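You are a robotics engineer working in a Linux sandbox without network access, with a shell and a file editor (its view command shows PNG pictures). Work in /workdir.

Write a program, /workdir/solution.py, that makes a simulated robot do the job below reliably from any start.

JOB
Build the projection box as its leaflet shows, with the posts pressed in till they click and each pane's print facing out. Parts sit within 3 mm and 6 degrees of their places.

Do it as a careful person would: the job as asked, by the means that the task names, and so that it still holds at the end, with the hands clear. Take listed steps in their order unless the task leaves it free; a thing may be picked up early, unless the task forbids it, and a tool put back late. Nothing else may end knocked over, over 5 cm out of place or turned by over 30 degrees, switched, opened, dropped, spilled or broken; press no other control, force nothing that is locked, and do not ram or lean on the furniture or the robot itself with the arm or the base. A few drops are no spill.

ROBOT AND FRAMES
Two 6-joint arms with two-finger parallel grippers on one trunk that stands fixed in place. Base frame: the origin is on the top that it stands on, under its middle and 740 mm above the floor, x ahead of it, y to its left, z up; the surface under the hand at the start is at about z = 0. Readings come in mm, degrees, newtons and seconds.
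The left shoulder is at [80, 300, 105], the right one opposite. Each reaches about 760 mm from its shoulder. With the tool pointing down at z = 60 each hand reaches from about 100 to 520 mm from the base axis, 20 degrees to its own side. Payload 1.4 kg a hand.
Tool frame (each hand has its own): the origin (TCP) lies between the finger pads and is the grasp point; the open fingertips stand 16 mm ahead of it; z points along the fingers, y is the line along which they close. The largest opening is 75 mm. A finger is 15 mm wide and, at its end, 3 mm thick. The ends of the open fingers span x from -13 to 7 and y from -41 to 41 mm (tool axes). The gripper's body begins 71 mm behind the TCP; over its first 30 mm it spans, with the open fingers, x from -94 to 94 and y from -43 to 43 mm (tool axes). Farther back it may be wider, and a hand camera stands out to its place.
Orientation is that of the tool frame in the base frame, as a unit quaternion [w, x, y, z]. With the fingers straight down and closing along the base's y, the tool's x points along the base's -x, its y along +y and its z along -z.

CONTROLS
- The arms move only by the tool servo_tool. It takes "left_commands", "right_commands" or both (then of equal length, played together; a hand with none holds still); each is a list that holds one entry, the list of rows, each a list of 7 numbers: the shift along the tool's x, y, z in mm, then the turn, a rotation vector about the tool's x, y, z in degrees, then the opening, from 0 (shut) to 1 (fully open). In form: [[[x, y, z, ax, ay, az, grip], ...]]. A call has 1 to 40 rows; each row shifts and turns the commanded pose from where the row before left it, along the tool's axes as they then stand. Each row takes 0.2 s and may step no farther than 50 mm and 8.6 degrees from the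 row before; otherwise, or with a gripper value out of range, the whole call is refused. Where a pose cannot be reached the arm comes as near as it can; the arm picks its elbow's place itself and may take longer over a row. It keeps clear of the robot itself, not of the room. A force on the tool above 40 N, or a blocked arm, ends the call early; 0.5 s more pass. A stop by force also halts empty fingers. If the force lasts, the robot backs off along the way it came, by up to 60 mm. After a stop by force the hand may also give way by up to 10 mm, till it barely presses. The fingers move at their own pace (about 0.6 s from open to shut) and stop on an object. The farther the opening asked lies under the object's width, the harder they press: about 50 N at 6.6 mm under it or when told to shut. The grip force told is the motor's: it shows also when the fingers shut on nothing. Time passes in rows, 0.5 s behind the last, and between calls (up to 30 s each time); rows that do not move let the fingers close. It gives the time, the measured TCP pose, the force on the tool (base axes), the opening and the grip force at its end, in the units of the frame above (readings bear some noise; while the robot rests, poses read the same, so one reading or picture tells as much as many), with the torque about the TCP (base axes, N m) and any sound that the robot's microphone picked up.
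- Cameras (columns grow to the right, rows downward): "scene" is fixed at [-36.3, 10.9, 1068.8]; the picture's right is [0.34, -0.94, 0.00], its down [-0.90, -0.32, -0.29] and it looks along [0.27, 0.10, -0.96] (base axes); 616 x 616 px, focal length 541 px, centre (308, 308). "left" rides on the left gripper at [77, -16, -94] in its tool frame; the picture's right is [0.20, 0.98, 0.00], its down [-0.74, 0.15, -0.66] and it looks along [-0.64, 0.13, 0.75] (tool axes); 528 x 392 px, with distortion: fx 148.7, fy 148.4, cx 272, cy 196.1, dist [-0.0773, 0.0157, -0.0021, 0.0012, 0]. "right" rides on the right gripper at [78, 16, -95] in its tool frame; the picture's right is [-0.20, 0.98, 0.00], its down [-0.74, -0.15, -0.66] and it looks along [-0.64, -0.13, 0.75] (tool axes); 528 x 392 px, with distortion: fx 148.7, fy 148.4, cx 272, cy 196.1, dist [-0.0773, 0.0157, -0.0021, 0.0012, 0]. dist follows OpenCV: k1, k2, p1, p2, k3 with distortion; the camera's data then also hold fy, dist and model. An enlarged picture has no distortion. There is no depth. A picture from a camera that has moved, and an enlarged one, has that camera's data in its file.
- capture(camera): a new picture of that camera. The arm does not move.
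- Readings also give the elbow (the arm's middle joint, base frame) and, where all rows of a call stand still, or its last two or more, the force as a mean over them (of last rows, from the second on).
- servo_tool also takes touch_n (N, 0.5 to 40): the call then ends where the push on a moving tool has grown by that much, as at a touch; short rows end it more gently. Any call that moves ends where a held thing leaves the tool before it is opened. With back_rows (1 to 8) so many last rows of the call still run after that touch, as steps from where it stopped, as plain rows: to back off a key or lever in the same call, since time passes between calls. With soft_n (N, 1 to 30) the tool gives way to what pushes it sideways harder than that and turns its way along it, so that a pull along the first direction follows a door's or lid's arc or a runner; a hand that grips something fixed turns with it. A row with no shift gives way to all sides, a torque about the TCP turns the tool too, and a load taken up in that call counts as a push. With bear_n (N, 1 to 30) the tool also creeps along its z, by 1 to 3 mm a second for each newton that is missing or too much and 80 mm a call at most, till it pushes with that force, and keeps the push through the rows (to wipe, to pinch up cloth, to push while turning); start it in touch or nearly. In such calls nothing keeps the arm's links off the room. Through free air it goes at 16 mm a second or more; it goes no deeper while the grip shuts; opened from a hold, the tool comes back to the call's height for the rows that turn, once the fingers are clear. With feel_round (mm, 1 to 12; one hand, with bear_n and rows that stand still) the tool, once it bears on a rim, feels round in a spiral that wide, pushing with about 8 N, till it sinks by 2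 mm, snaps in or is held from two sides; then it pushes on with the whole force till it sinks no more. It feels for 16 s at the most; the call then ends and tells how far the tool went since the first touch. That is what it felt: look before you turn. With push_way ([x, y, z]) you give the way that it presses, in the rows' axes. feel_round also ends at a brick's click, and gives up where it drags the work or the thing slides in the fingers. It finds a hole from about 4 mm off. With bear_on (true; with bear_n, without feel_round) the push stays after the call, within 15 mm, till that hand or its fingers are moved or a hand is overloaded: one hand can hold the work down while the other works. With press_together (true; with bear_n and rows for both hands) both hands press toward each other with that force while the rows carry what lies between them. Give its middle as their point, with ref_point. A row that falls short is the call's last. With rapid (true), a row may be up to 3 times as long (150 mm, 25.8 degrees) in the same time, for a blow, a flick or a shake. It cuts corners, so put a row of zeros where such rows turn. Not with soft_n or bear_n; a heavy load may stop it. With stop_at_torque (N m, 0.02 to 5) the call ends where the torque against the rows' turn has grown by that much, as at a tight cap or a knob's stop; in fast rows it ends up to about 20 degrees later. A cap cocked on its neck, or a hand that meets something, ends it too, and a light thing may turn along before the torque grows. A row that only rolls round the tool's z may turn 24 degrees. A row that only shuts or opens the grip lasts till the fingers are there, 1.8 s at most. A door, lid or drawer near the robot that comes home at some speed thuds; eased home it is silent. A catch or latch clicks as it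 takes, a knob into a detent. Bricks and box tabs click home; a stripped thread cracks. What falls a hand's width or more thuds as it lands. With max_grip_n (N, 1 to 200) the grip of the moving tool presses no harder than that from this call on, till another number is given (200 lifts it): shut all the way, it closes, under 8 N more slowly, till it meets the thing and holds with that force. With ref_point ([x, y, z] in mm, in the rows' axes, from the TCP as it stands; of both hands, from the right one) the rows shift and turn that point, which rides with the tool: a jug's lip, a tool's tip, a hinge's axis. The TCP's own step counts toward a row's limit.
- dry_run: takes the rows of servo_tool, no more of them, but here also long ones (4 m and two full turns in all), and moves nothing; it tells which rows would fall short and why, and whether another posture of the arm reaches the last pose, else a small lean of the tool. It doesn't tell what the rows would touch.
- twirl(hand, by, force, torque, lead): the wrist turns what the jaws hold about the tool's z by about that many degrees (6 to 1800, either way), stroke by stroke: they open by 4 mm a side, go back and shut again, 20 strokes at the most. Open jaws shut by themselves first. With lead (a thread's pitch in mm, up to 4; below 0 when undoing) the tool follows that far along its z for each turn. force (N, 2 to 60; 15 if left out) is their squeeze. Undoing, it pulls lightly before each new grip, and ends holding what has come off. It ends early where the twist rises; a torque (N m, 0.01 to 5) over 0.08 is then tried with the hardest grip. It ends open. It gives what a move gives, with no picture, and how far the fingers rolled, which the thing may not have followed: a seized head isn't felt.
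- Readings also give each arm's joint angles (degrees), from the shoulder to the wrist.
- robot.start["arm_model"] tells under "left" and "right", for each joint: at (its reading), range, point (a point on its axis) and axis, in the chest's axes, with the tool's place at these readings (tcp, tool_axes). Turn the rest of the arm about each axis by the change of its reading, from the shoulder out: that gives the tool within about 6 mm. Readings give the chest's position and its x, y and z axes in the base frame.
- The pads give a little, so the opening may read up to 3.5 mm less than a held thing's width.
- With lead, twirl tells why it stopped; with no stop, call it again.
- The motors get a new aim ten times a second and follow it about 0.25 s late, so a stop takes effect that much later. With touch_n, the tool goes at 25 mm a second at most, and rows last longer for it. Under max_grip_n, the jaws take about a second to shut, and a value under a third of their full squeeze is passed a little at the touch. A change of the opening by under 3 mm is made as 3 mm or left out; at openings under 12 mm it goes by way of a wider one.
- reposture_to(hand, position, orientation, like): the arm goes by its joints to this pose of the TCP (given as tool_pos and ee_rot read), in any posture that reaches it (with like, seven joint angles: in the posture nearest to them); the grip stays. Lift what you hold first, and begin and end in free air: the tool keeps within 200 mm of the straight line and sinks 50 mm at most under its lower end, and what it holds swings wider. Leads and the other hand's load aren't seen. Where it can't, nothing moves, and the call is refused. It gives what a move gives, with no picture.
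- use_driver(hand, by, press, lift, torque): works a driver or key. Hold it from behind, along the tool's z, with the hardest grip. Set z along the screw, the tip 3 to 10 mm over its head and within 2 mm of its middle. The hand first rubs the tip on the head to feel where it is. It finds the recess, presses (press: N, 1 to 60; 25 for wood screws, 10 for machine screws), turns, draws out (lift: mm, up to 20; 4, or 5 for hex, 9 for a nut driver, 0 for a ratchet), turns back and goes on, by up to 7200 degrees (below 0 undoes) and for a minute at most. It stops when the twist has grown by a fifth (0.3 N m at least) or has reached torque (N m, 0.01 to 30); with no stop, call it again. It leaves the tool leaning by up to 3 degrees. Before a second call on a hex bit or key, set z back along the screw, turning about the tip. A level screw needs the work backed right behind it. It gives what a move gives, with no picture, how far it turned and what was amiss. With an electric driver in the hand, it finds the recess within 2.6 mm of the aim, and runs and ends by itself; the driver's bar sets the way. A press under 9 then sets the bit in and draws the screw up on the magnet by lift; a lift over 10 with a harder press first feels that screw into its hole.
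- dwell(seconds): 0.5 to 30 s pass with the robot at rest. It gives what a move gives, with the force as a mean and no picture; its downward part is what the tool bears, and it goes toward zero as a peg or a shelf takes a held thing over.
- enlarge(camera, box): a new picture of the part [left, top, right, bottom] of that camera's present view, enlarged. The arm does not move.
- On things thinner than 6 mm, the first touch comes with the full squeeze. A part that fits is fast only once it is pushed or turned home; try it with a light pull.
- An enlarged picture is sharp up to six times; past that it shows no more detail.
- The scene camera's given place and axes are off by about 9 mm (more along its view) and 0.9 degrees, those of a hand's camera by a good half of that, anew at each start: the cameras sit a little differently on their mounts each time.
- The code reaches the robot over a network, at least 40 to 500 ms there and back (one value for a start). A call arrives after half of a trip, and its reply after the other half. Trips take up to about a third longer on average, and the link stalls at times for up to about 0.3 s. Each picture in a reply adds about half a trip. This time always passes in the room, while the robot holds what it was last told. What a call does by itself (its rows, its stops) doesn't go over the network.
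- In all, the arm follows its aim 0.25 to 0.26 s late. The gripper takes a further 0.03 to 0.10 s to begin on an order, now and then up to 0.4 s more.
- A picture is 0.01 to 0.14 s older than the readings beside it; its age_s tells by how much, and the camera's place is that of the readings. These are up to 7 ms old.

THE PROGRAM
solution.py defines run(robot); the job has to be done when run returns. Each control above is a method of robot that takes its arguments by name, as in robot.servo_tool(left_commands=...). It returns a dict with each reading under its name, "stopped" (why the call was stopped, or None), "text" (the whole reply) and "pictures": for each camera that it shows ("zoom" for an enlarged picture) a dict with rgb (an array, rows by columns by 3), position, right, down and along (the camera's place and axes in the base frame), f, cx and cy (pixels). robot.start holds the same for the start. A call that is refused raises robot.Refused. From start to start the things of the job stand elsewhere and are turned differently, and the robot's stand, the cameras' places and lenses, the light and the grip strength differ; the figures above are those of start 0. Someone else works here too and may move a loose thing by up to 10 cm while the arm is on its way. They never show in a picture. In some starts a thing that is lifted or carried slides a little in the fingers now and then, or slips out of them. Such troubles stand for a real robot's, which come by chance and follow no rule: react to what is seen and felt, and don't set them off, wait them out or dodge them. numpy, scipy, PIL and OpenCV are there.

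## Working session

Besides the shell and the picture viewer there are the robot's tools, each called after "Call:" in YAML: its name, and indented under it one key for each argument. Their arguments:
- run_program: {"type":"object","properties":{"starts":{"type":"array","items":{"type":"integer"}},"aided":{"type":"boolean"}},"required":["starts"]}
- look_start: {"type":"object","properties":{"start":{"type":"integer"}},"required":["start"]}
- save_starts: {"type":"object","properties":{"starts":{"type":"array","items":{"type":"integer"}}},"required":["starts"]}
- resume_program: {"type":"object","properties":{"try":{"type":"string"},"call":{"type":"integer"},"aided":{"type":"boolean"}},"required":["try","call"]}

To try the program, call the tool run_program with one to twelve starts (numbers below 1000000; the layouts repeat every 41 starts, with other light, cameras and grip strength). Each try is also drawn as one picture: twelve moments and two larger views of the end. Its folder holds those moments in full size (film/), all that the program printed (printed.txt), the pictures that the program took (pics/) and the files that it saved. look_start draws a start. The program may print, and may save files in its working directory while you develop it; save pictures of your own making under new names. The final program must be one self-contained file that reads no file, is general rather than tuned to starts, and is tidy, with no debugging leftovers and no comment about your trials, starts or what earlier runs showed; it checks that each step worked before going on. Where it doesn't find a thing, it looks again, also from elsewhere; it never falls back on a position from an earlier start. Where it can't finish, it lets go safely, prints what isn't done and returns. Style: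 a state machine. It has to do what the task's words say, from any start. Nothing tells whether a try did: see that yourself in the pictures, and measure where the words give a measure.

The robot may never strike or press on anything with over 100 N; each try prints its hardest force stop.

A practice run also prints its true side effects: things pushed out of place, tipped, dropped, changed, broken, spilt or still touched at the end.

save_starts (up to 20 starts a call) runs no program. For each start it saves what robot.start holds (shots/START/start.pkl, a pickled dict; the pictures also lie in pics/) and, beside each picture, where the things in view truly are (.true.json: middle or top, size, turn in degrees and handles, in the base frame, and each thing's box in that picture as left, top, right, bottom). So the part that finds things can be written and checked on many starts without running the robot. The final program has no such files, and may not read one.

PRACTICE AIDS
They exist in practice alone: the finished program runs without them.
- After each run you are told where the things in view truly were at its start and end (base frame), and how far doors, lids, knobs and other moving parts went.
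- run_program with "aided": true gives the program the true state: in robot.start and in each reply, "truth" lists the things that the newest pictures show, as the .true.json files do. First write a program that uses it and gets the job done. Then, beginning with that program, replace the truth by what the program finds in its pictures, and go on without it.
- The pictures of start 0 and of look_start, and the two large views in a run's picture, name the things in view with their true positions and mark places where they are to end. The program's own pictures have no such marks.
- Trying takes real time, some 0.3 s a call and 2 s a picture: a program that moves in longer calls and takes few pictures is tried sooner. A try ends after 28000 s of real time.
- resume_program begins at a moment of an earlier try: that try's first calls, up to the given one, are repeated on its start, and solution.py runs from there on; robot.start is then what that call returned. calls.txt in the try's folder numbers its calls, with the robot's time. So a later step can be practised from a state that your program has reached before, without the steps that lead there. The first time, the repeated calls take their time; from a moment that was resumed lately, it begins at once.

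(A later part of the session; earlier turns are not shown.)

```bash
cd /workdir && cat src/e_space.py src/f_shapes.py
```

```text
# ----------------------------------------------------------------------------- room for the arms

LINK_RADII = np.array([45, 42, 42, 42, 42, 45, 38, 38, 38, 38, 38, 45, 45, 48], float)
FINGER_ROWS = (((-10, -3.5, 3), 12, 4), ((-19, -9, 2), 2, 5.5), ((-29, -15, -1), -12, 8), ((-43, -23, -4), -28, 11),
               ((-82, -57, -32, -8), -52, 16))
TIPS = 18
CLUTTER = 28.0


def hand_spheres(side, width):
    """Spheres (x, y, z, radius) in the tool's frame that cover fingers, gripper and camera; the fingertips come first."""
    fingers = [(x, s * (width / 2 + r), z, r) for xs, z, r in FINGER_ROWS for x in xs for s in (-1, 1)]
    body = [(x, y, -83, 22) for x in (-78, -45, -12) for y in (-26, 0, 26)] + [(-44, 0, z, 35) for z in (-110, -138)]
    camera = [(0, 0, -124, 14), (28, -7 * side, -122, 14), (55, -12 * side, -118, 14), (87, -18 * side, -107, 23)]
    return np.array(fingers + body + camera, float)


def placed(spheres, T):
    centres = apply(T, spheres[:, :3])
    return np.concatenate([centres, np.broadcast_to(spheres[:, 3:], centres.shape[:-1] + (1,))], -1)


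def link_spheres(side, q):
    shoulder, elbow, wrist, centre = np.moveaxis(chain(side, q)[1], -2, 0)
    kink = elbow + about(2, -side * q[..., 0]) @ about(1, q[..., 1] + q[..., 2] - 90) @ (45.0, 0, 60)
    centres = np.stack([shoulder + (elbow - shoulder) * t for t in np.linspace(0, 1, 6)]
                       + [kink + (wrist - kink) * t for t in np.linspace(0, 1, 6)] + [(wrist + centre) / 2, centre], -2)
    return np.concatenate([centres, np.broadcast_to(LINK_RADII[:, None], centres.shape[:-1] + (1,))], -1)


def gap_between(a, b):
    """The least gap between two sets of spheres, or between stacks of such sets."""
    A, B = a[..., :3].astype(np.float32), b[..., :3].astype(np.float32)
    squares = (A * A).sum(-1)[..., :, None] + (B * B).sum(-1)[..., None, :] - 2 * A @ np.swapaxes(B, -1, -2)
    return (np.sqrt(np.maximum(squares, 0)) - a[..., :, None, 3].astype(np.float32) - b[..., None, :, 3].astype(np.float32)).min((-1, -2))


def own_gap(links, hand):
    """How far hand and wrist keep from their own arm."""
    return np.minimum(gap_between(np.concatenate([links[..., 11:, :], hand], -2), links[..., :5, :]) - 8,
                      gap_between(hand, links[..., 5:10, :]) + 5)


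def cubes(spheres, scale=0.8):
    return Boxes(pose(spheres[:, :3]), scale * spheres[:, 3:] * np.ones(3))


def tightness(value, least, scale):
    return np.where(value > least, 2.0 * np.exp(-(np.maximum(value, least) - least) / scale), np.inf)


class Space:
    """What one arm, with what it holds, can run into: boxes, the other arm's spheres, the table, low clutter and itself."""

    def __init__(self, side, calibration, boxes, other, width, load=np.zeros((0, 4)), floor=CLUTTER):
        self.side, self.calibration, self.boxes, self.other, self.floor = side, calibration, boxes, other, floor
        self.hand = np.r_[hand_spheres(side, width), load]
        self.bare = len(self.hand) - len(load)

    def clearance(self, q):
        q = np.nan_to_num(q, nan=90.0)
        links, hand = link_spheres(self.side, q), placed(self.hand, self.calibration.tool(self.side, q))
        spheres = np.concatenate([links[..., 3:, :], hand], -2)
        low = hand[..., 2] - hand[..., 3]
        gaps = [(self.boxes.distance(spheres[..., :3]) - spheres[..., 3]).min(-1), own_gap(links, hand),
                low[..., :TIPS].min(-1) - self.floor, low[..., TIPS:self.bare].min(-1) - CLUTTER,
                low[..., self.bare:].min(-1, initial=999) - self.floor, (links[..., 5:, 2] - links[..., 5:, 3]).min(-1) - CLUTTER]
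        if len(self.other):
            gaps.append(gap_between(spheres, self.other))
        return np.min(gaps, 0)


class Router:
    """Finds a way between two postures that keeps a margin, except near its ends."""

    WEIGHTS = np.array([7.0, 7.0, 6.0, 4.5, 3.5, 2.2])

    def __init__(self, space, start, goal, margin=25.0):
        self.space, self.ends, self.margin = space, np.array([start, goal]), margin
        self.slack = np.minimum(space.clearance(self.ends), margin) - 1.5

    def length(self, a, b):
        return norm((b - a) * self.WEIGHTS)

    def free(self, a, b):
        """How far the straight way from a to b is free, as a fraction."""
        t = np.linspace(0, 1, int(self.length(a, b) / 14) + 2)
        q = a + (b - a) * t[:, None]
        need = np.minimum((self.slack + 0.12 * self.length(q[:, None], self.ends)).min(1), self.margin)
        bad = self.space.clearance(q) < need
        return t[max(bad.argmax() - 2, 0)] if bad.any() else 1.0

    def route(self, tries=400):
        start, goal = self.ends
        if self.free(start, goal) == 1:
            return [goal]
        trees = [([start], [-1]), ([goal], [-1])]
        for k in range(tries):
            if k % 3:
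                q = self.ends[k % 2] + RANDOM.normal(size=6) * RANDOM.choice((60, 150, 300)) / self.WEIGHTS
            else:
                q = start + (goal - start) * RANDOM.random() + (0, -20, -20, 0, 0, 0) + RANDOM.normal(size=6) * 100 / self.WEIGHTS
            q = np.clip(q, np.maximum(LIMITS[:, 0] + 4, (-110, -60, 10, -80, 10, -114)), LIMITS[:, 1] - 4)
            for turn, (nodes, parents) in enumerate(trees[::1 if k % 2 else -1]):
                near = int(self.length(np.array(nodes), q).argmin())
                part = self.free(nodes[near], q)
                if part == 0:
                    break
                q = nodes[near] + (q - nodes[near]) * part
                nodes.append(q)
                parents.append(near)
                if turn == 1 and part == 1:
                    return self.shortened(self.branch(*trees[0])[::-1] + self.branch(*trees[1])[1:])[1:]
        return None

    @staticmethod
    def branch(nodes, parents):
        k, path = len(nodes) - 1, []
        while k >= 0:
            path.append(nodes[k])
            k = parents[k]
        return path

    def shortened(self, path):
        for _ in range(25):
            if len(path) > 2:
                i, j = np.sort(RANDOM.choice(len(path) - 1, 2, replace=False))
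                a, b = (path[k] + (path[k + 1] - path[k]) * RANDOM.random() for k in (i, j))
                if self.free(a, b) == 1:
                    path = path[:i + 1] + [a, b] + path[j + 1:]
        short, k = [path[0]], 0
        while k < len(path) - 1:
            k = next((j for j in range(len(path) - 1, k + 1, -1) if self.free(path[k], path[j]) == 1), k + 1)
            short.append(path[k])
        return short


# ----------------------------------------------------------------------------- the kit's parts

BASE_TOP, POST_HEIGHT, POST_PLACE = 18.0, 100.0, 65.0
APPROACH, RELEASE = 26.0, 14.0
LIFT, RISE, STAND_OFF = 45.0, 22.0, 10.0
CORNERS = list(itertools.product((-1, 1), repeat=2))


class Shape:
    """A kind of part: its edges, its solids, its coloured spots, the turns that leave it the same, and the ways to rest and to hold it."""

    def __init__(self, model, solid, marks, turns=1, face=(0, 0, 0)):
        self.model, self.solid, self.face = model, solid, np.array(face, float)
        self.marks = [(kind, np.array(points, float).reshape(-1, 3)) for kind, points in marks]
        self.rests, self.unrest = [], spread(4.5, 4.5, 4.5, 4, 4, 6)
        self.socket = Boxes()
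        self.turns = pose(R=about(2, np.arange(turns) * 360 / turns))
        self.corners = solid.corners()
        self.middle = (self.corners.min(0) + self.corners.max(0)) / 2
        skin = solid.skin(18)
        self.spheres = np.column_stack([skin, np.full(len(skin), 1.0)])
        self.grasps, self.widths, self.costs, self.ways = np.zeros((0, 4, 4)), np.zeros(0), np.zeros(0), np.zeros(0)

    def rest(self, tip=(0, 0, 0), yaws=range(0, 360, 15), height=4.0):
        """Adds the poses of the part when tipped by that turn, with its lowest point at that height."""
        T = pose(R=rot(tip))
        self.rests.append(pose(R=about(2, yaws)) @ raised(T, height - apply(T, self.corners)[:, 2].min()))

    def clearance(self, G, width):
        hand = np.r_[hand_spheres(1, width), hand_spheres(-1, width)[-3:]]
        return (self.solid.distance(apply(G, hand[:, :3])) - hand[:, 3]).min(-1)

    def pinch(self, points, across, along, pitches, width, cost, turns=(0,), leeway=10):
        """Adds grasps that close across an axis at these points, with the fingers pitched about it.
        A grasp's way is how far the hand backs off to be well clear of the part."""
        backs, ways = np.arange(0, leeway + 1, 2.0), np.arange(30, 81, 5.0)
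        for point, pitch, flip in itertools.product(points, pitches, (1, -1)):
            y = flip * np.array(across, float)
            z = rot(np.multiply(across, pitch)) @ along
            R = np.column_stack([np.cross(y, z), y, z])
            options = pose(point - R @ (-3, 0, 3) - backs[:, None] * z, R)
            clear = self.clearance(options, width + 4) > 1.5
            if clear.any():
                G = options[clear.argmax()]
                away = np.minimum(*(self.clearance(G @ backed(ways), w) for w in (0, width + RELEASE))) > 12
                self.grasps = np.r_[self.grasps, pose(R=about(2, turns)) @ G]
                self.widths = np.r_[self.widths, [width] * len(turns)]
                self.costs = np.r_[self.costs, [cost + 0.05 * backs[clear.argmax()]] * len(turns)]
                self.ways = np.r_[self.ways, [ways[away.argmax() if away.any() else -1]] * len(turns)]


def backed(way):
    return pose(-np.asarray(way, float)[..., None] * EZ)


def base_model():
    model = Model()
    model.rectangle((-99.9, 99.9), (-99.9, 99.9), BASE_TOP - 0.1, BRIGHT, EZ, 5)
    for x, y in np.array(CORNERS) * POST_PLACE:
        model.rectangle((x - 6.35, x + 6.35), (y - 6.35, y + 6.35), BASE_TOP, DARK, EZ)
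    model.rectangle((80, 94), (-35, 35), BASE_TOP + 0.6, GREEN, EZ)
    model.rectangle((-35, 35), (-94, -80), BASE_TOP + 0.6, BLUE, EZ)
    for y in (-12, 12):
        model.cylinder(20, y, (19, 29), 3.6, DARK)
        model.circle((20, y, 29), 3.6, DARK, EZ, 1, -1)
    return model


def spots(xs, ys, zs):
    return list(itertools.product(xs, ys, zs))


def leaflet_shape():
    def on_sheet(across, down):
        return 155 * (1 - down / 295), 210 - across, 266 - 251 * down / 295

    model = Model()
    model.outline([on_sheet(*corner) for corner in ((0, 0), (420, 0), (420, 295), (0, 295))], BRIGHT)
    solid = Boxes([pose((86, 0, 130), about(1, 31.7))], [(20, 215, 152)]) + Boxes.spanning((60, -215, 0), (185, 215, 100))
    shape = Shape(model, solid, [(ORANGE, on_sheet(*spot)) for spot in ((197, 43), (296, 42), (160, 93), (261, 93), (361, 233))])
    shape.rests, shape.unrest = [pose(R=about(2, np.arange(-45, 46, 3.0)))], spread(7, 7, 7, 0.8, 1.2, 2.5)
    return shape


def base_shape():
    along = (0, -30, -15, 15, 30)
    shape = Shape(base_model(), Boxes.spanning((-100, -100, 0), (100, 100, BASE_TOP), (16, -16, BASE_TOP), (24, 16, 30)),
                  [(BLUE, spots(along, (-83, -91), [BASE_TOP])), (GREEN, spots((83, 91), along, [BASE_TOP])),
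                   (BRIGHT, spots((-45, -88, 45), (-45, 45, 88), [BASE_TOP]))])
    shape.rest(yaws=range(0, 360, 5), height=0.0)
    shape.unrest = spread(6, 6, 6, 1, 1, 4)
    return shape


def block_shape():
    model = Model()
    profile = np.array([(-36, 0, 0), (36, 0, 0), (36, 0, 54), (4, 0, 54), (4, 0, 22), (-36, 0, 22)], float)
    faces = [-EZ, EX, EZ, -EX, EZ, -EX]
    for k, (a, b) in enumerate(zip(profile, np.roll(profile, -1, 0))):
        for s in (-1, 1):
            model.edge(a + 24 * s * EY, b + 24 * s * EY, (faces[k], s * EY), ORANGE)
        model.edge(a - 24 * EY, a + 24 * EY, (faces[k - 1], faces[k]), ORANGE if k != 4 else -1)
    model.circle((-16, 0, 22), 6.25, DARK, EZ)
    model.opaque = Boxes.spanning((-36, -24, 0), (36, 24, 22), (4, -24, 0), (36, 24, 54))
    shape = Shape(model, model.opaque, [(ORANGE, [(12, 0, 18)] + spots((-30, 30), (-18, 18), (5, 17)) + spots((10, 30), (-18, 18), [48]))])
    for tip in ((0, 0, 0), (90, 0, 0), (-90, 0, 0), (180, 0, 0), (0, 90, 0), (0, -90, 0), (0, -141, 0)):
        shape.rest(tip, range(0, 360, 20))
    shape.unrest = spread(5, 7)
    shape.pinch([(20, 0, 39)], EY, -EZ, range(-165, 181, 15), 48, 0.0)
    shape.pinch([(20, 0, 41)], EX, -EZ, range(-105, 106, 15), 32, 0.2)
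    shape.pinch([(20, 0, 13), (-20, 0, 11)], EY, -EZ, range(-150, 181, 30), 48, 1.0)
    shape.pinch([(20, 0, 27)], EZ, -EX, range(-120, 121, 30), 54, 1.0)
    return shape


def boss_shape():
    model = Model()
    model.cylinder(0, 0, (0, 21), 14, ORANGE)
    model.circle((0, 0, 21.5), 13.5, ORANGE, EZ, 1, CREASE)
    model.circle((0, 0, 0), 14, ORANGE, -EZ, 1, CREASE)
    model.cylinder(0, 0, (-16.8, 0), 6, ORANGE)
    model.circle((0, 0, -16.8), 6, ORANGE, -EZ, 1, CREASE)
    model.circle((0, 0, -18), 4.8, ORANGE, -EZ, 1, CREASE)
    solid = Boxes([flat(0, 0, 11, a) for a in (0, 60, 120)] + [flat(0, 0, -9, 0)], [(12.2, 7, 11)] * 3 + [(4.5, 4.5, 9)])
    shape, turns = Shape(model, solid, [(ORANGE, [(0, 0, 11), (0, 0, -10)] + spots((-7, 7), (-7, 7), (4, 18)))], 12), np.arange(0, 180, 30)
    shape.rest(yaws=[0])
    shape.rest((180, 0, 0), [0])
    shape.rest((0, 90, 0), range(0, 360, 20))
    shape.pinch([(0, 0, 19)], EY, -EZ, range(-60, 61, 15), 28, 0.0, turns)
    shape.pinch([(0, 0, 11)], EY, -EZ, [s * a for a in range(75, 166, 15) for s in (-1, 1)] + [180], 28, 0.2, turns)
    shape.pinch([(0, 0, -13)], EY, EZ, range(-60, 61, 30), 12, 0.6, turns)
    return shape


def post_shape():
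    model = Model()
    for x, y in CORNERS:
        lo, hi = np.sort([[1.9 * x, 1.9 * y, 0], [10 * x, 10 * y, POST_HEIGHT - 1.4]], 0)
        model.box(lo, hi, DARK, skip=lambda a, b: min(abs(a[0]), abs(a[1])) < 5 and a[2] != b[2], opaque=False)
    for R, side in itertools.product(about(2, (0, 90, 180, 270)), (-1, 1)):
        model.line(R @ (10, 1.9 * side, 1), R @ (10, 1.9 * side, POST_HEIGHT - 3), R @ (0, -side, 0), CREASE, R @ EX)
    model.opaque += Boxes.spanning((-10, -10, 0), (10, 10, POST_HEIGHT - 1.4))
    model.box((-6, -6, -10.8), (6, 6, 0), DARK, skip=lambda a, b: a[2] == b[2] == 0)
    model.cylinder(0, 0, (POST_HEIGHT, 110.5), 3, CREASE)
    model.circle((0, 0, 112), 1.5, CREASE, EZ)
    model.circle((0, 0, 110.5), 3, CREASE, EZ)
    shape = Shape(model, Boxes.spanning((-10, -10, 0), (10, 10, POST_HEIGHT), (-3, -3, -12), (3, 3, 112)),
                  [(DARK, [(0, 0, 50)] + spots((-5, 5), (-5, 5), (8, 35, 65, 92)))], 4)
    shape.rest(yaws=range(0, 90, 18), height=8.0)
    shape.rest((0, 90, 0), range(0, 360, 12))
    shape.socket = Boxes.spanning((-13, -13, -13), (13, 13, -0.3))
    shape.pinch([(0, 0, 85)], EY, -EZ, range(-130, 131, 10), 20, 0.0, (0, 90))
    shape.pinch([(0, 0, 50), (0, 0, 15)], EY, EX, [a + b for a in range(-45, 46, 15) for b in (0, 180)], 20, 0.8, (0, 90))
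    return shape


def pane_shape(solid_kind, sheet_kind, *strokes):
    """A pane with its print, given as runs of (x, z) points, on the face toward -y."""
    model = Model()
    model.box((-59.5, -1.5, 0), (59.5, 1.5, 96), sheet_kind, -1, opaque=False)
    model.box((-40, -3.5, 82), (40, 3.5, 98), solid_kind, -1)
    for stroke in strokes:
        for (x0, z0), (x1, z1) in zip(stroke, stroke[1:]):
            model.line((x0, -1.6, z0), (x1, -1.6, z1), EX if x0 == x1 else EZ, STROKE)
    shape = Shape(model, Boxes.spanning((-59.5, -1.5, 0), (59.5, 1.5, 96), (-40, -3.5, 82), (40, 3.5, 98)),
                  [(solid_kind, spots((0, -35, -18, 18, 35), [0], (96, 85)))], face=EY)
    shape.socket = Boxes.spanning((-65, -7, 0), (-40, 7, 20), (40, -7, 0), (65, 7, 20))
    shape.rest(yaws=range(-174, 0, 12), height=8.0)
    shape.rest((90, 0, 0))
    shape.pinch([(0, 0, 90)], EY, -EZ, range(-80, 81, 5), 7, 0.0)
    shape.pinch([(-28, 0, 90), (28, 0, 90)], EY, -EZ, range(-100, 101, 10), 7, 0.3)
    shape.pinch([(x, 0, z) for x in (-47, 47) for z in (15, 60)], EY, -EZ, range(-150, 181, 30), 3, 1.0, leeway=0)
    return shape


def front_shape():
    return pane_shape(BLUE, PALE_BLUE, [(-36, 2), (-36, 22), (4, 22), (4, 54), (36, 54), (36, 2)], [(-30, 22), (-30, 44), (-2, 44), (-2, 22)])


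def side_shape():
    return pane_shape(GREEN, PALE_GREEN, [(-24, 2), (-24, 54), (24, 54), (24, 2)])


def top_shape():
    model = Model()
    model.rectangle((-79, 79), (-79, 79), 1.5, PALE_YELLOW, trim=4)
    for x, y in np.array(CORNERS) * POST_PLACE:
        model.circle((x, y, 1.5), 3.35, PALE_YELLOW, wall=-1)
    model.box((-28, 40, 3), (28, 50, 21.5), YELLOW)
    model.rectangle((-36, 36), (-24, 24), 3, STROKE)
    model.line((4, -24, 3), (4, 24, 3), EX, STROKE)
    model.circle((-16, 0, 3), 14, STROKE)
    shape = Shape(model, Boxes.spanning((-79, -79, 0), (79, 79, 3), (-28, 40, 3), (28, 50, 21)),
                  [(YELLOW, spots((0, -22, -11, 11, 22), [45], (18, 10))), (PALE_YELLOW, spots((0, -70, 70), (0, -70, 70), [2]))], face=EZ)
    shape.rest(yaws=range(0, 360, 10), height=10.0)
    shape.unrest = spread(4, 4, 7, 4, 4, 5)
    shape.pinch([(0, 45, 17)], EY, -EZ, range(-70, 71, 10), 10, 0.0)
    shape.pinch([(0, 45, 17)], EX, -EZ, range(-70, 71, 10), 56, 0.4)
    edges = [(65, 0), (-65, 0), (0, -65), (40, 65), (-40, 65), (65, -40), (-65, -40)]
    shape.pinch([(x, y, 1.5) for x, y in edges], EZ, EX, range(0, 360, 30), 3, 1.0, leeway=0)
    return shape
```

```bash
cd /workdir && cat src/g_cell.py src/h_find.py
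```

```text
# ----------------------------------------------------------------------------- what stands where

PARK = {1: np.array([-25.0, -35, 95, 60, 90, 0]), -1: np.array([-3.0, -35, 95, 60, 90, 0])}
IN_HAND, SLID = spread(3, 0.8, 3, 0.8, 3, 0.8), spread(10, 1, 10, 1, 14, 1)
EFFORTS = (25, 700), (17, 1200), (11, 2000)
VIEW = unit(np.array([0, -0.55, 1]))


class Lost(Trouble):
    """A thing is not where it was thought to be."""

    def __init__(self, thing):
        super().__init__("the " + thing.name + " is not where it was")
        self.thing = thing


class Thing:
    """A part. Loose, it lies at T with covariance cov, or is missing; mounted, it has a seat in the base's frame."""

    def __init__(self, name, shape):
        self.name, self.shape = name, shape
        self.T = self.cov = self.seat = self.first_seen = self.last_seen = None
        self.lift, self.grudges = LIFT, {side: np.zeros(len(shape.grasps)) for side in SIDES.values()}

    def shun(self, arm, k):
        """Makes a grasp that gave trouble, and those like it, dearer."""
        apart = twist(inv(self.shape.grasps[k]) @ self.shape.grasps)
        self.grudges[arm.side] += 1.5 * np.exp(-(norm(apart[:, :3]) / 25) ** 2 - (norm(apart[:, 3:]) / 25) ** 2)


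class Seat:
    """A place on the base: the part's pose there, how deep it sinks in, the points that go in first, and the push it needs."""

    def __init__(self, name, T, depth, entries, forces=(6, 12), clicks=False):
        self.name, self.T, self.depth, self.entries = name, T, depth, np.array(entries, float)
        self.forces, self.clicks, self.thing = forces, clicks, None


class Cell:
    """The arms and the things round them."""

    def __init__(self, robot):
        self.robot, start = robot, robot.start
        self.calibration = Calibration({side: inv(read_pose(start, name)) @ camera_pose(start["pictures"][name])
                                        for name, side in SIDES.items()})
        self.arms = [Arm(robot, name, self.calibration) for name in SIDES]
        self.scene = Eye(robot, "scene")
        self.base, self.leaflet, post = Thing("base", base_shape()), Thing("leaflet", leaflet_shape()), post_shape()
        self.things = [self.leaflet, self.base, Thing("block", block_shape()), Thing("boss", boss_shape()), Thing("top", top_shape()),
                       Thing("blue pane", front_shape()), Thing("green pane", side_shape()),
                       *(Thing("post", post) for _ in CORNERS)]
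        self.base.seat = np.eye(4)
        self.stand = Boxes.spanning((-60, -55, 0), (55, 55, 800))
        for y in (-300, 300):
            self.stand += Boxes.spanning((10, y - 110, 0), (110, y + 110, 22), (10, y - 50, 0), (110, y + 50, 70))

    def other(self, arm):
        return self.arms[arm is self.arms[0]]

    def place_of(self, thing):
        for arm in self.arms:
            if arm.load is thing:
                return arm.tool @ arm.hold
        if thing.seat is None:
            return thing.T
        return None if self.base.T is None else self.calibration.base() @ thing.seat

    def missing(self):
        return [thing for thing in self.things if self.place_of(thing) is None and (thing.seat is None or thing is self.base)]

    def lose(self, thing):
        if self.place_of(thing) is not None:
            thing.last_seen = self.place_of(thing)
        thing.T = None
        for arm in self.arms:
            arm.load = None if arm.load is thing else arm.load

    def standing(self, skip):
        held = [arm.load for arm in self.arms]
        places = [(thing, self.place_of(thing)) for thing in self.things if thing not in held and thing not in skip]
        return [(thing, T) for thing, T in places if T is not None]

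    def fence(self):
        """The arms keep to the area that the kit was laid out in, and above all that has not been found."""
        ys = [thing.first_seen[1, 3] for thing in self.things if thing.first_seen is not None] + [-220, 430]
        rear = 460 if self.leaflet.T is None else self.leaflet.T[0, 3]
        boxes = Boxes.spanning((rear + 180, -1200, 0), (1200, 1200, 900), (-500, -1200, 0), (1200, min(ys) - 180, 900),
                               (-500, max(ys) + 220, 0), (1200, 1200, 900))
        for thing in self.missing():
            height = 135 if thing is self.base and len(self.calibration.places) else apply(thing.shape.rests[0][0], thing.shape.corners)[:, 2].max()
            boxes += Boxes.spanning((rear if thing is self.leaflet else 130, -1200, -500), (1200, 1200, height + 8))
        return boxes

    def boxes(self, skip=()):
        return sum((thing.shape.solid.at(T) for thing, T in self.standing(skip)), self.stand + self.fence())

    def carried(self, arm):
        return np.zeros((0, 4)) if arm.load is None else placed(arm.load.shape.spheres, arm.hold)

    def spheres(self, arm, q=None, width=None, loaded=True):
        """An arm's spheres in a posture; its links are counted thicker, so that the other arm keeps off them."""
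        q = arm.q if q is None else q
        hand = np.r_[hand_spheres(arm.side, arm.width if width is None else width), self.carried(arm)[:None if loaded else 0]]
        return np.concatenate([link_spheres(arm.side, q) + (0, 0, 0, 8), placed(hand, self.calibration.tool(arm.side, q))], -2)

    def space(self, arm, width=None, alone=False):
        other = np.zeros((0, 4)) if alone else self.spheres(self.other(arm))
        return Space(arm.side, self.calibration, self.boxes(), other, max(arm.width, width or 0), self.carried(arm), 18.0)

    def assembly(self):
        model = Model()
        for thing in self.things:
            if thing.seat is not None:
                model.join(thing.shape.model, thing.seat)
        return model

    def body(self, eye, scale=0.8):
        """The robot as boxes, without the camera that looks."""
        return sum((cubes(self.spheres(arm, loaded=False)[:-2 if arm is eye else None], scale) for arm in self.arms), self.stand)

    def screens(self, eye, skip):
        """All that can hide something from a camera, in that camera's frame."""
        shown = [thing for thing in self.things if thing not in skip and self.place_of(thing) is not None]
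        return sum((thing.shape.model.opaque.at(self.place_of(thing)) for thing in shown), self.body(eye)).at(inv(eye.camera))

    # ------------------------------------------------------------------------- moving about

    def go(self, arm, q, opening=None, efforts=((25, 500),)):
        """Takes an arm to a posture, clear of everything; tells whether there was a way."""
        space = self.space(arm, opening)
        for margin, tries in efforts if space.clearance(q) > 0 else ():
            path = Router(space, arm.q, q, margin).route(tries)
            if path is not None:
                arm.opening = arm.opening if opening is None else opening
                arm.swing(path, (0.8 if arm.load else 1.0) * min(margin / 22, 1))
                return True
        return False

    def travel(self, arm, q, opening=None, other_stays=False):
        """Takes an arm to a posture; the other arm makes room if it has to and may."""
        if room(q) < 0.5:
            raise Trouble("a pose is out of reach")
        if self.go(arm, q, opening):
            return
        if not other_stays:
            self.park(self.other(arm))
        if not self.go(arm, q, opening, EFFORTS):
            raise Trouble("no free way for the " + arm.name + " arm")

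    def parked(self, arm):
        return abs(arm.q - PARK[arm.side]).max() < 4

    def park(self, arm):
        """Takes an arm out of the way; if the other one bars its way, that goes first."""
        for one, efforts in ((arm, EFFORTS[:2]), (self.other(arm), EFFORTS), (arm, EFFORTS)):
            if not (self.parked(arm) or self.parked(one)):
                self.go(one, PARK[one.side], None, efforts)

    def postures(self, arm, middle, distance, count=30000):
        """Random postures from which the camera looks down on a point from about that distance, and the camera's poses."""
        slope = np.arcsin(RANDOM.uniform(0.15, 1, count)) / DEG
        toward = about(2, RANDOM.uniform(0, 360, count)) @ about(1, 90 + slope)
        R = toward @ about(2, RANDOM.uniform(0, 360, count)) @ rot(RANDOM.normal(size=(count, 3)) * 8) @ rot(np.cross(VIEW, EZ) / DEG)
        eyes = middle - toward[..., 2] * distance * np.exp(RANDOM.normal(size=(count, 1)) * 0.25)
        q = inverse(arm.side, pose(eyes, R) @ inv(arm.mount)) - self.calibration.values[arm.side][:6]
        q = q[(room(q) > 6) & (q[:, 0] > -100) & (q[:, 0] < 125)]
        return q, self.calibration.tool(arm.side, q) @ arm.mount

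    def viewpoint(self, arm, points, distance, dislike=lambda rays: 0.0, skip=(), avoid=np.zeros((0, 4)), near=None):
        """A free posture from which the camera has these points in plain view."""
        middle = points.mean(0)
        q, C = self.postures(arm, middle, distance)
        seen = apply(inv(C), middle[None])[:, 0]
        rays = unit(middle - C[:, :3, 3])
        costs = dislike(rays) + abs(np.log(norm(seen) / distance)) * 2.5 + np.maximum(np.arccos(unit(seen) @ VIEW) / DEG - 14, 0) / 12
        costs += norm((q - arm.q) * Router.WEIGHTS) / 1200 if near is None else norm((q - near) * Router.WEIGHTS) / 350
        space, order = self.space(arm), np.zeros(0, int)
        space.other = np.r_[space.other, avoid]
        for some in np.array_split(np.argsort(costs), len(q) // 400 + 1):
            if len(order) < 250 and len(some):
                costs[some] += tightness(space.clearance(q[some]), 26, 14)
                order = np.r_[order, some[np.isfinite(costs[some])]]
        order = order[np.argsort(costs[order])[:60]]
        screens = sum((thing.shape.model.opaque.at(T) for thing, T in self.standing(skip)),
                      self.stand + cubes(self.spheres(self.other(arm), loaded=False)))
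        hand = np.r_[hand_spheres(arm.side, arm.width)[:-2], self.carried(arm) + (0, 0, 0, 8)]
        for k in order:
            own = cubes(placed(hand, C[k] @ inv(arm.mount)))
            costs[k] += 4 * (screens + own).hit(C[k, :3, 3], points, 0.0, 0.97).mean() + screens.hit(C[k, :3, 3], points, 1.03, 3.0).mean()
        if not len(order):
            raise Trouble("no place to look from")
        return q[order[costs[order].argmin()]]

    # ------------------------------------------------------------------------- measuring

    def sight(self, arm, thing, T, cov):
        """Measures a thing that is expected at T with that covariance, and notes its place."""
        X, screens = inv(arm.camera) @ T, self.screens(arm, [thing])
        if self.other(arm).load is not thing and tilt_of(T) < 10:
            screens += thing.shape.socket.at(X)
        picture = arm.shoot(apply(X, thing.shape.corners), 10 + 2 * cov[:3, :3].trace() ** 0.5 * arm.lens["f"] / norm(X[:3, 3]))
        found = fit(thing.shape.model, [picture], [X], cov, screens, tries=2500)
        if found.share < 0.5 or found.count < 25:
            raise Lost(thing)
        thing.T, thing.cov = arm.camera @ found.X, found.error()
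        return found

    def doubt(self, arm, thing):
        """How unsure a thing's place is, seen from an arm's present posture."""
        shaken = carry(arm.doubt(), inv(self.place_of(thing)) @ arm.camera)
        return thing.cov + shaken + carry(spread(2.5, 1.0), pose(thing.shape.middle))

    def in_hand(self, arm, pictures=None):
        """Measures how the held part sits in the fingers, in which it may have slid; gives the covariance."""
        thing, X = arm.load, inv(arm.mount) @ arm.hold
        cov, screens = carry(IN_HAND, inv(arm.hold)), self.screens(arm, [thing])
        found = fit(thing.shape.model, pictures or [arm.shoot(apply(X, thing.shape.corners), 12)], [X], cov, screens, tries=2500)
        if found.share < 0.65:
            slid = fit(thing.shape.model, [arm.shoot(apply(X, thing.shape.corners), 30)], [X], carry(SLID, inv(arm.hold)), screens, 8, 5000)
            found = slid if slid.score > found.score + 0.08 else found
        if found.share < 0.4:
            return cov
        arm.hold = arm.mount @ found.X
        return found.error()

    def base_in(self, arm, pictures, looseness=1.0):
        """The fit of the base, with all that is mounted on it, in an arm's pictures."""
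        X, model = inv(arm.camera) @ self.calibration.base(), self.assembly()
        cov = carry(arm.doubt(), inv(X)) + spread(2, 2, 0.3, 0.1, 0.1, 0.8) * looseness ** 2
        found = fit(model, pictures, [X], cov, self.screens(arm, [t for t in self.things if t.seat is not None]), tries=2000)
        if found.share < 0.5 or found.count < 60:
            raise Lost(self.base)
        return found

    def pictures_of(self, arm, thing, Z, seat, close):
        """The base and a part at Z in one picture; if close, a second one of where the two meet."""
        X = inv(arm.camera) @ self.calibration.base()
        pictures = [arm.shoot(apply(X, np.r_[self.base.shape.corners, apply(Z, thing.shape.corners)]), 8)]
        if close:
            entries = apply(raised(seat.T, seat.depth), seat.entries)
            pictures.append(arm.shoot(apply(X, (entries[:, None] + 24 * np.r_[np.eye(3), -np.eye(3)]).reshape(-1, 3)), 0))
        return pictures

    def over_base(self, arm, thing, Z, cov, seat, close=True):
        """Measures a part that is expected at Z in the base's frame. Gives None if it does not show there."""
        pictures = self.pictures_of(arm, thing, Z, seat, close)
        base = self.base_in(arm, pictures)
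        X = base.X @ Z
        found = fit(thing.shape.model, pictures, [X], cov, self.screens(arm, [thing]), tries=2500)
        if found.share < 0.4 or found.count < 25:
            return None
        return inv(base.X) @ found.X, found.error()


# ----------------------------------------------------------------------------- finding things

WORKTOP = np.array([(40, -780), (720, 780)])
SURE, LIKELY = 0.76, 0.55
AREAS = [(300, 420), (300, -380), (300, 0), (150, 550), (470, 480), (150, 170), (470, 120), (150, -170), (450, -200), (200, -580)]


def colour_match(picture, tints, marks, X, shifts=np.zeros((1, 3))):
    """How well the picture has a shape's colours, for each shift of each of its poses X in the camera's frame."""
    total = 1.0
    for kind, points in marks:
        uv = picture.project(apply(X, points) + shifts[:, None, None])
        u, v = np.moveaxis(np.clip(np.round(uv), 0, picture.size - 1).astype(int), -1, 0)
        total = total * ((tints[kind][v, u] * picture.holds(uv, 0)).mean(-1) + 0.1)
    return total ** (1 / len(marks)) - 0.1


def guesses(cell, eye, picture, thing):
    """Yields, place by place and the best first, resting poses that would put a thing's colours where the picture has them."""
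    shape, C = thing.shape, eye.camera
    kinds = {kind for kind, _ in shape.marks}
    alike = [(t, T) for t, T in cell.standing([thing]) if t is cell.leaflet or kinds & {kind for kind, _ in t.shape.marks}]
    covers = sum((t.shape.solid.at(T) for t, T in alike), cell.body(eye, 1.0) if DARK in kinds else Boxes())
    free = picture.uncovered(covers.grown(3).at(inv(C)))
    tints = {kind: picture.tint(kind) * free for kind in kinds}
    poses, scores, labels = [np.zeros((0, 4, 4))], [np.zeros(0)], [np.zeros(0)]
    for (kind, points), (n, rests) in itertools.product(shape.marks, enumerate(shape.rests)):
        rays = picture.rays(np.argwhere(tints[kind] > 0.4)[:, ::-1]) @ C[:3, :3].T
        rays, anchors = rays[rays[:, 2] < -0.1], apply(rests, points[:1])[:, 0]
        places = C[:3, 3] + rays * (anchors[0, 2] - C[2, 3]) / rays[:, 2:]
        places = places[((places[:, :2] > WORKTOP[0]) & (places[:, :2] < WORKTOP[1])).all(1)]
        places = RANDOM.permutation(places[np.unique(np.round(places[:, :2] / 3), axis=0, return_index=True)[1]])[:2500]
        score = colour_match(picture, tints, shape.marks, inv(C) @ moved(rests, -anchors), places @ C[:3, :3])
        where, which = np.nonzero(score > max(0.25, 0.5 * score.max(initial=0)))
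        poses.append(moved(rests[which], places[where] - anchors[which]))
        scores.append(score[where, which] + 0.05 * (n == 0))
        labels.append(1000 * n + which)
    order = np.argsort(-np.concatenate(scores))
    poses, scores, labels = (np.concatenate(v)[order] for v in (poses, scores, labels))
    middles = apply(poses, shape.middle[None])[:, 0]
    left = np.ones(len(poses), bool)
    for twin, T in alike:
        left &= (twin.name != thing.name) | (norm((middles - apply(T, shape.middle))[:, :2]) > 30)
    while left.any():
        near = left & (norm((middles - middles[left.argmax()])[:, :2]) < 15 + 0.15 * np.ptp(shape.corners, axis=0).max())
        good = np.flatnonzero(near & (scores > 0.7 * scores[left.argmax()]))
        yield poses[np.sort(good[np.unique(labels[good], return_index=True)[1]])[:40]]
        left &= ~near


def spot(cell, eye, picture, thing):
    """The best fit of a thing that rests anywhere in a camera's view, or None."""
    shape, best, shake = thing.shape, None, eye.doubt()[3:, 3:].trace() / 3
    twins = [apply(T, shape.middle) for twin, T in cell.standing([thing]) if twin.name == thing.name]
    for poses in itertools.islice(guesses(cell, eye, picture, thing), 4):
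        X = inv(eye.camera) @ poses
        depth = np.r_[inv(X[0])[:3, 3] - shape.middle, 0, 0, 0] * DEG
        cov = carry(shape.unrest + shake * (spread(0, 1) + np.outer(depth, depth)), pose(shape.middle))
        close = eye.shoot(apply(X, shape.corners).reshape(-1, 3), 8)
        found = fit(shape.model, [close], X, cov, cell.screens(eye, [thing]), tries=500)
        middle = apply(eye.camera @ found.X, shape.middle)
        colours = colour_match(close, {kind: close.tint(kind) for kind, _ in shape.marks}, shape.marks, found.X[None])
        if found.score > (best.score if best else LIKELY) and colours > 0.3 and all(norm(middle - twin) > 30 for twin in twins):
            best = found
        if best and best.score > SURE:
            break
    return best


def look_for(cell, eye, things):
    """Notes the places of those of the things that a camera sees from where it is."""
    picture, absent = eye.shoot(), set()
    for thing in things:
        found = None if thing.name in absent else spot(cell, eye, picture, thing)
        if found is None:
            absent.add(thing.name)
            continue
        thing.T, thing.lift = eye.camera @ found.X, LIFT
        thing.cov = found.error() + carry(spread(7, 2), pose(thing.shape.middle))
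        thing.first_seen = thing.T if thing.first_seen is None else thing.first_seen
        if thing is cell.base:
            cell.calibration.new_place(thing.T)


def search_for(cell, things):
    """Looks for things from where the cameras are, then round where they were last, then all over the worktop."""
    def still():
        return [thing for thing in things if thing.T is None]

    for eye in [cell.scene] + cell.arms:
        if still():
            look_for(cell, eye, still())
    hints = [thing.last_seen[:2, 3] for thing in things if thing.last_seen is not None]
    earlier = []
    for x, y in hints + hints + AREAS:
        if not still():
            return
        arm = cell.arms[bool(y < 0)]
        arm = cell.other(arm) if arm.load else arm
        points = np.array(spots((x - 70, x + 70), (y - 70, y + 70), [20]))
        try:
            cell.park(cell.other(arm))
            cell.travel(arm, cell.viewpoint(arm, points, 380, lambda rays: 4 * np.maximum(rays[:, 2] + 0.75, 0)
                                            + sum(3 * np.exp(-12 * norm(rays - ray) ** 2) for ray in earlier[-2:])))
        except Trouble:
            continue
        earlier.append(unit(points.mean(0) - arm.camera[:3, 3]))
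        look_for(cell, arm, still())
        if still():
            look_for(cell, cell.scene, still())


def tie_scene(cell):
    """Brings what the fixed camera has found into the frame of the calibrated arms. Tells whether the base stood still meanwhile."""
    found = spot(cell, cell.scene, cell.scene.shoot(), cell.base)
    if found is None:
        return True
    B = cell.scene.camera @ found.X
    if norm(offset(cell.base.T, B)[[0, 1, 5]]) > 5:
        return False
    shift = cell.calibration.base() @ inv(flat(B[0, 3], B[1, 3], 0, yaw_of(B)))
    cell.scene.mounted = shift @ cell.scene.mounted
    for thing in cell.things:
        thing.T = None if thing.T is None else shift @ thing.T
    return True
```

```bash
cd /workdir && cat src/h_plan.py src/i_hands.py
```

```text
# ----------------------------------------------------------------------------- choosing grasps and hand-overs

HAND_OVER_COST = 2.5


class Plan:
    """The hands and grasps by which a part passes from where it is to its seat; the meetings are its poses at the hand-overs."""

    def __init__(self, thing, seat, cost, holds, meetings, turn):
        self.thing, self.seat, self.cost, self.holds, self.meetings, self.turn = thing, seat, cost, holds, meetings, turn


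class Planner:
    """Finds the cheapest chain of grasps for a part; a hand-over is worked out only once it lies on the best chain."""

    def __init__(self, cell, thing, daring=0.0):
        self.cell, self.thing, self.shape, self.daring = cell, thing, thing.shape, daring
        self.boxes = cell.boxes([thing])
        self.meetings, self.pools = {}, {}

    def space(self, arm, width, other=np.zeros((0, 4)), floor=0.0, load=np.zeros((0, 4))):
        return Space(arm.side, self.cell.calibration, self.boxes, other, min(width, OPENING), load, floor)

    def rate(self, arm, T, heights, spare, floor, grasps, farther=0.0):
        """The costs of holding the part by these grasps at heights over T, and of coming to it or leaving it at T."""
        shape = self.shape
        tools = [raised(T, h) @ grasps for h in heights] + [T @ grasps @ backed((shape.ways + farther) * f) for f in (0.5, 1)]
        q = arm.readings(np.stack(tools, 1))
        costs = tightness(room(q).min(1), 3 - 2 * self.daring, 4)
        for width in np.unique(shape.widths):
            some = np.isfinite(costs) & (shape.widths == width)
            if some.any():
                costs[some] += tightness(self.space(arm, width + spare, floor=floor).clearance(q[some]).min(1), 1.5 - 3 * self.daring, 4)
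        return costs + shape.costs + self.thing.grudges[arm.side], q

    def pick_costs(self, arm):
        floor = max(apply(self.thing.T, self.shape.corners)[:, 2].min() - 4, 0)
        return self.rate(arm, self.thing.T, (0, self.thing.lift), APPROACH * (1 - 0.4 * self.daring), min(floor, 8), self.shape.grasps, STAND_OFF)[0]

    def seat_costs(self, arm, seat, grasps):
        """The costs of mounting the part by each grasp, and the best of the part's like turns for each."""
        costs = []
        for turn in self.shape.turns:
            T = self.cell.calibration.base() @ seat.T @ turn
            cost, q = self.rate(arm, T, (0, seat.depth / 2, seat.depth + RISE), RELEASE, 0.0, grasps)
            cost += 0.012 * np.arccos(np.clip(-grasps[:, 2, 2], -1, 1)) / DEG + 3 * (self.shape.costs > 0.9)
            some = np.isfinite(cost)
            if seat.clicks and some.any():
                aims = pressing(arm.side, q[some, 0], inv(grasps[some])[:, :3, 3], seat.forces[-1])
                hand = placed(hand_spheres(arm.side, 20), forward(arm.side, aims))
                gaps = np.minimum(own_gap(link_spheres(arm.side, aims), hand), (self.cell.stand.distance(hand[..., :3]) - hand[..., 3]).min(-1) + 15)
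                cost[some] += tightness(room(aims), 0, 2) + tightness(gaps, 5, 5)
            costs.append(cost)
        return np.min(costs, 0), np.argmin(costs, 0)

    def pass_costs(self, giver, grasps):
        """A first guess of the cost of a hand-over from each grasp to each other one."""
        shape, count = self.shape, len(grasps)
        hands = [np.array([placed(hand_spheres(side, w + RELEASE)[::1], G) for G, w in zip(all_grasps, shape.widths)])
                 for side, all_grasps in ((giver.side, grasps), (-giver.side, shape.grasps))]
        facing = grasps[:, :3, 2] @ shape.grasps[:, :3, 2].T
        gaps = np.zeros((count, count))
        for k, row in enumerate(facing < 0.65):
            if row.any():
                gaps[k, row] = gap_between(hands[1][row], hands[0][k])
        return HAND_OVER_COST + tightness(gaps, 6, 6) + 0.8 * abs(facing + 0.3) + shape.costs + self.thing.grudges[-giver.side]

    def meeting(self, giver, G, k):
        """The cost of passing the part from the giver's grasp G to the other hand's grasp k, and the part's pose for it."""
        taker, shape, calibration = self.cell.other(giver), self.shape, self.cell.calibration
        if giver.side not in self.pools:
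            q = RANDOM.uniform((0, -45, 25, -75, 15, -105), (100, 50, 160, 75, 165, 105), (60000, 6))
            near = abs(forward(giver.side, q)[:, :3, 3] - (330, 0, 300)) < (110, 190, 100)
            q = q[near.all(1)][:5000]
            self.pools[giver.side] = q, calibration.tool(giver.side, q)
        q, tools = self.pools[giver.side]
        across = inv(G) @ shape.grasps[k]
        rough = room(inverse(taker.side, tools @ across) - calibration.values[taker.side][:6])
        best = np.argsort(-np.minimum(rough, room(q)))[:12]
        best = best[rough[best] > 5]
        ways = np.array([0, 0.5, 1])
        coming = taker.readings((tools[best] @ across)[:, None] @ backed(ways * (shape.ways[k] + STAND_OFF)))
        leaving = giver.readings(tools[best][:, None] @ backed(ways * 50))
        costs = tightness(np.minimum(room(coming), room(leaving)).min(1), 4, 5)
        width = min(shape.widths[k] + APPROACH, OPENING)
        for n in np.flatnonzero(np.isfinite(costs)):
            T = tools[best[n]] @ inv(G)
            held = self.cell.spheres(giver, leaving[n, 0], 20, False), self.cell.spheres(taker, coming[n, 0], width, False)
            close = min(self.space(taker, width, held[0]).clearance(coming[n]).min(), self.space(giver, 30, held[1]).clearance(leaving[n]).min())
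            wide = min(self.space(taker, width, floor=120).clearance(coming[n]).min(), self.space(giver, 30, floor=120).clearance(leaving[n]).min(),
                       self.boxes.distance(apply(T, shape.corners)).min())
            costs[n] += tightness(close, 5, 6) + tightness(wide, 22, 10)
        if not np.isfinite(costs).any():
            return np.inf, None
        return costs.min(), tools[best[costs.argmin()]] @ inv(G)

    def plan(self, seat, limit=np.inf):
        """The best plan that costs less than the limit, or None."""
        cell, shape = self.cell, self.shape
        holder = next((arm for arm in cell.arms if arm.load is self.thing), None)
        grasps = [shape.grasps.copy() for _ in cell.arms]
        starts = [np.full(len(shape.grasps), np.inf) if holder else self.pick_costs(arm) for arm in cell.arms]
        if holder:
            grasps[cell.arms.index(holder)][holder.grasp] = inv(holder.hold)
            starts[cell.arms.index(holder)][holder.grasp] = 0.0
        ends, turns = zip(*(self.seat_costs(arm, seat, G) for arm, G in zip(cell.arms, grasps)))
        passes = None
        for _ in range(500):
            cost, holds = self.cheapest(starts, passes, ends)
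            if passes is None and min(cost, limit) > np.min(starts) + np.min(ends) + HAND_OVER_COST:
                passes = [self.pass_costs(arm, G) for arm, G in zip(cell.arms, grasps)]
                continue
            if not cost < limit:
                return None
            links = [(a, i, k) for (a, i), (_, k) in zip(holds, holds[1:])]
            fresh = [link for link in links if link not in self.meetings]
            if not fresh:
                a, k = holds[-1]
                return Plan(self.thing, seat, cost, [(cell.arms[a], k) for a, k in holds],
                            [self.meetings[link][1] for link in links], shape.turns[turns[a][k]])
            for a, i, k in fresh:
                self.meetings[a, i, k] = self.meeting(cell.arms[a], grasps[a][i], k)
                passes[a][i, k] += max(self.meetings[a, i, k][0] - 1.5, 0)
        return None

    @staticmethod
    def cheapest(starts, passes, ends):
        """The cheapest chain of (arm, grasp) with at most three hand-overs."""
        best = np.inf, []
        for first in (0, 1):
            arm, costs, trail = first, starts[first], []
            for _ in range(4 if passes else 1):
                k = int((costs + ends[arm]).argmin())
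                if costs[k] + ends[arm][k] < best[0]:
                    holds = [(arm, k)]
                    for before in trail[::-1]:
                        holds.insert(0, (1 - holds[0][0], int(before[holds[0][1]])))
                    best = costs[k] + ends[arm][k], holds
                if passes:
                    table = costs[:, None] + passes[arm]
                    trail.append(table.argmin(0))
                    arm, costs = 1 - arm, table.min(0)
        return best


# ----------------------------------------------------------------------------- taking and passing parts

def calibrate(cell, arm, count=6):
    """Looks at the base from the postures about which the arm's model is least sure."""
    calibration, done = cell.calibration, 0
    for _ in range(2 * count):
        middle = apply(calibration.base(), BASE_TOP * EZ)
        q, C = cell.postures(arm, middle, 280, 12000)
        eye = C[:, :3, 3] - middle
        q = q[(eye[:, 2] > 0.55 * norm(eye)) & (norm(eye) > 190) & (norm(eye) < 400)][:200]
        q = q[cell.space(arm).clearance(q) > (45 if done else 70)][:16]
        if not len(q):
            continue
        gains = [np.linalg.slogdet(calibration.doubt(arm.side, v))[1] * (done > 0) - norm((v - arm.q) * Router.WEIGHTS) / 500 for v in q]
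        try:
            cell.travel(arm, q[np.argmax(gains)])
            X = inv(arm.camera) @ calibration.base()
            found = cell.base_in(arm, [arm.shoot(apply(X, cell.base.shape.corners), 10 if done else 28)], 1.0 if done else 4.0)
        except Trouble:
            continue
        if found.share > 0.65:
            calibration.learn(arm.side, arm.q, arm.push, found)
            done += 1
        if done == count:
            break
    return done


def stand_off(arm, shape, T, k):
    return arm.readings(T @ shape.grasps[k] @ backed(shape.ways[k] + STAND_OFF))


def locate(cell, arm, thing, k):
    """Measures a loose part from a posture like the one that will take it; a doubtful fit is set against all other ways to rest."""
    shape = thing.shape
    face = thing.T[:3, :3] @ shape.face
    points = apply(thing.T, shape.corners + 0.2 * (shape.middle - shape.corners))

    def dislike(rays):
        return 6 * np.maximum(0.45 * norm(face) - abs(rays @ face), 0) + 6 * np.maximum(-rays[:, 2] - 0.85, 0)

    cell.travel(arm, cell.viewpoint(arm, points, 230, dislike, [thing], near=stand_off(arm, shape, thing.T, k)))
    try:
        score = cell.sight(arm, thing, thing.T, cell.doubt(arm, thing)).score
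    except Lost:
        score = 0.0
    found = spot(cell, arm, arm.shoot(), thing) if score < 0.85 else None
    if found and found.score > score + 0.06:
        thing.T, thing.cov = arm.camera @ found.X, found.error()
    elif not score:
        raise Lost(thing)


def approach(cell, arm, thing, k):
    """Brings the open fingers up to a part and measures it from there; tells how far off it was."""
    shape, T, passed = thing.shape, cell.place_of(thing), cell.other(arm).load is thing
    cell.travel(arm, stand_off(arm, shape, T, k), min(shape.widths[k] + APPROACH, OPENING), passed)
    cell.sight(arm, thing, T, cell.doubt(arm, thing) if passed else thing.cov + carry(spread(3.0, 1.0), pose(shape.middle)))
    return twist(inv(T @ shape.grasps[k]) @ thing.T @ shape.grasps[k])


def grip(arm, thing, k):
    """Slides the fingers round a part that has just been measured, and shuts them."""
    shape = thing.shape
    goal = thing.T @ shape.grasps[k]
    arm.glide(goal @ backed(shape.ways[k]), 6, relax=False)
    arm.glide(goal @ backed(shape.ways[k] - 14), 5, relax=False)
    arm.settle(goal @ backed(shape.ways[k] - 14), 2.5)
    arm.glide(goal, 5, relax=False)
    arm.settle(goal)
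    G = inv(thing.T) @ arm.tool
    arm.fingers(0.0)
    if not max(shape.widths[k] - 4.5, SHUT) < arm.width < shape.widths[k] + 3:
        arm.fingers(min(shape.widths[k] + APPROACH, OPENING))
        arm.glide(arm.tool @ backed(shape.ways[k]))
        raise Trouble("the fingers did not get the " + thing.name)
    # The pads square the part; only what lies in their plane stays as it was before they shut.
    slip = twist(inv(shape.grasps[k]) @ G) * (1, 0, 1, 0, 1, 0)
    arm.load, arm.grasp, arm.hold = thing, k, inv(shape.grasps[k] @ step(slip))


def let_go(arm, way=None):
    """Opens the fingers and backs them off the part."""
    thing, k = arm.load, arm.grasp
    thing.T, arm.load = arm.tool @ arm.hold, None
    arm.fingers(min(thing.shape.widths[k] + RELEASE, OPENING))
    arm.glide(arm.tool @ backed(way or thing.shape.ways[k]), 5)


def hand_over(cell, giver, k, T):
    """The other hand takes the part, which is held out to it at T, by grasp k."""
    thing, taker = giver.load, cell.other(giver)
    cell.travel(giver, giver.readings(T @ inv(giver.hold)))
    thing.cov = cell.in_hand(giver) + spread(2, 1)
    approach(cell, taker, thing, k)
    grip(taker, thing, k)
    let_go(giver, 50)
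    cell.in_hand(taker)


def withdraw(cell, arm):
    """Takes a hand that is close to something straight out: an empty one back along its fingers, a loaded one upward."""
    space = cell.space(arm)
    if space.clearance(arm.q) > 8:
        return
    ways = np.arange(10, 141, 10.0)[:, None]
    back = -arm.tool[:3, 2]
    directions = [EZ, unit(2 * EZ + back), back] if arm.load else [back, unit(EZ + back), EZ]
    options = []
    for n, direction in enumerate(directions):
        q = arm.readings(moved(arm.tool, ways * direction))
        gaps = np.where(np.minimum.accumulate(room(q)) > 1, space.clearance(q), -999)
        worth = np.minimum(gaps, 15) + 2 * np.minimum.accumulate(gaps) - 0.02 * ways[:, 0] - 4 * n
        options.append((worth.max(), ways[worth.argmax()] * direction))
    worth, shift = max(options, key=lambda option: option[0])
    if worth > -500:
        arm.glide(moved(arm.tool, shift), 5)


def put_down(cell, arm):
    """Lays the held part on a free spot of the worktop, as low as it can lie."""
    thing, rests = arm.load, np.concatenate(arm.load.shape.rests)
    T = moved(rests[RANDOM.integers(len(rests), size=3000)], RANDOM.uniform((220, -350, 0), (450, 350, 0), (3000, 3)))
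    q = arm.readings(np.stack([T, raised(T, LIFT)], 1) @ inv(arm.hold))
    T, q = T[room(q).min(1) > 5], q[room(q).min(1) > 5]
    space = cell.space(arm, OPENING, alone=True)
    space.floor = -15.0
    costs = tightness(space.clearance(q).min(1), 6, 8) + apply(T, thing.shape.middle[None])[:, 0, 2] / 15 + abs(T[:, 1, 3]) / 300
    if not np.isfinite(costs).any():
        raise Trouble("no place to put the " + thing.name + " down")
    cell.travel(arm, q[costs.argmin(), 1])
    arm.glide(raised(T[costs.argmin()], -4) @ inv(arm.hold), 3)
    let_go(arm)
    thing.cov, thing.lift = carry(spread(6, 6), pose(thing.shape.middle)), LIFT
```

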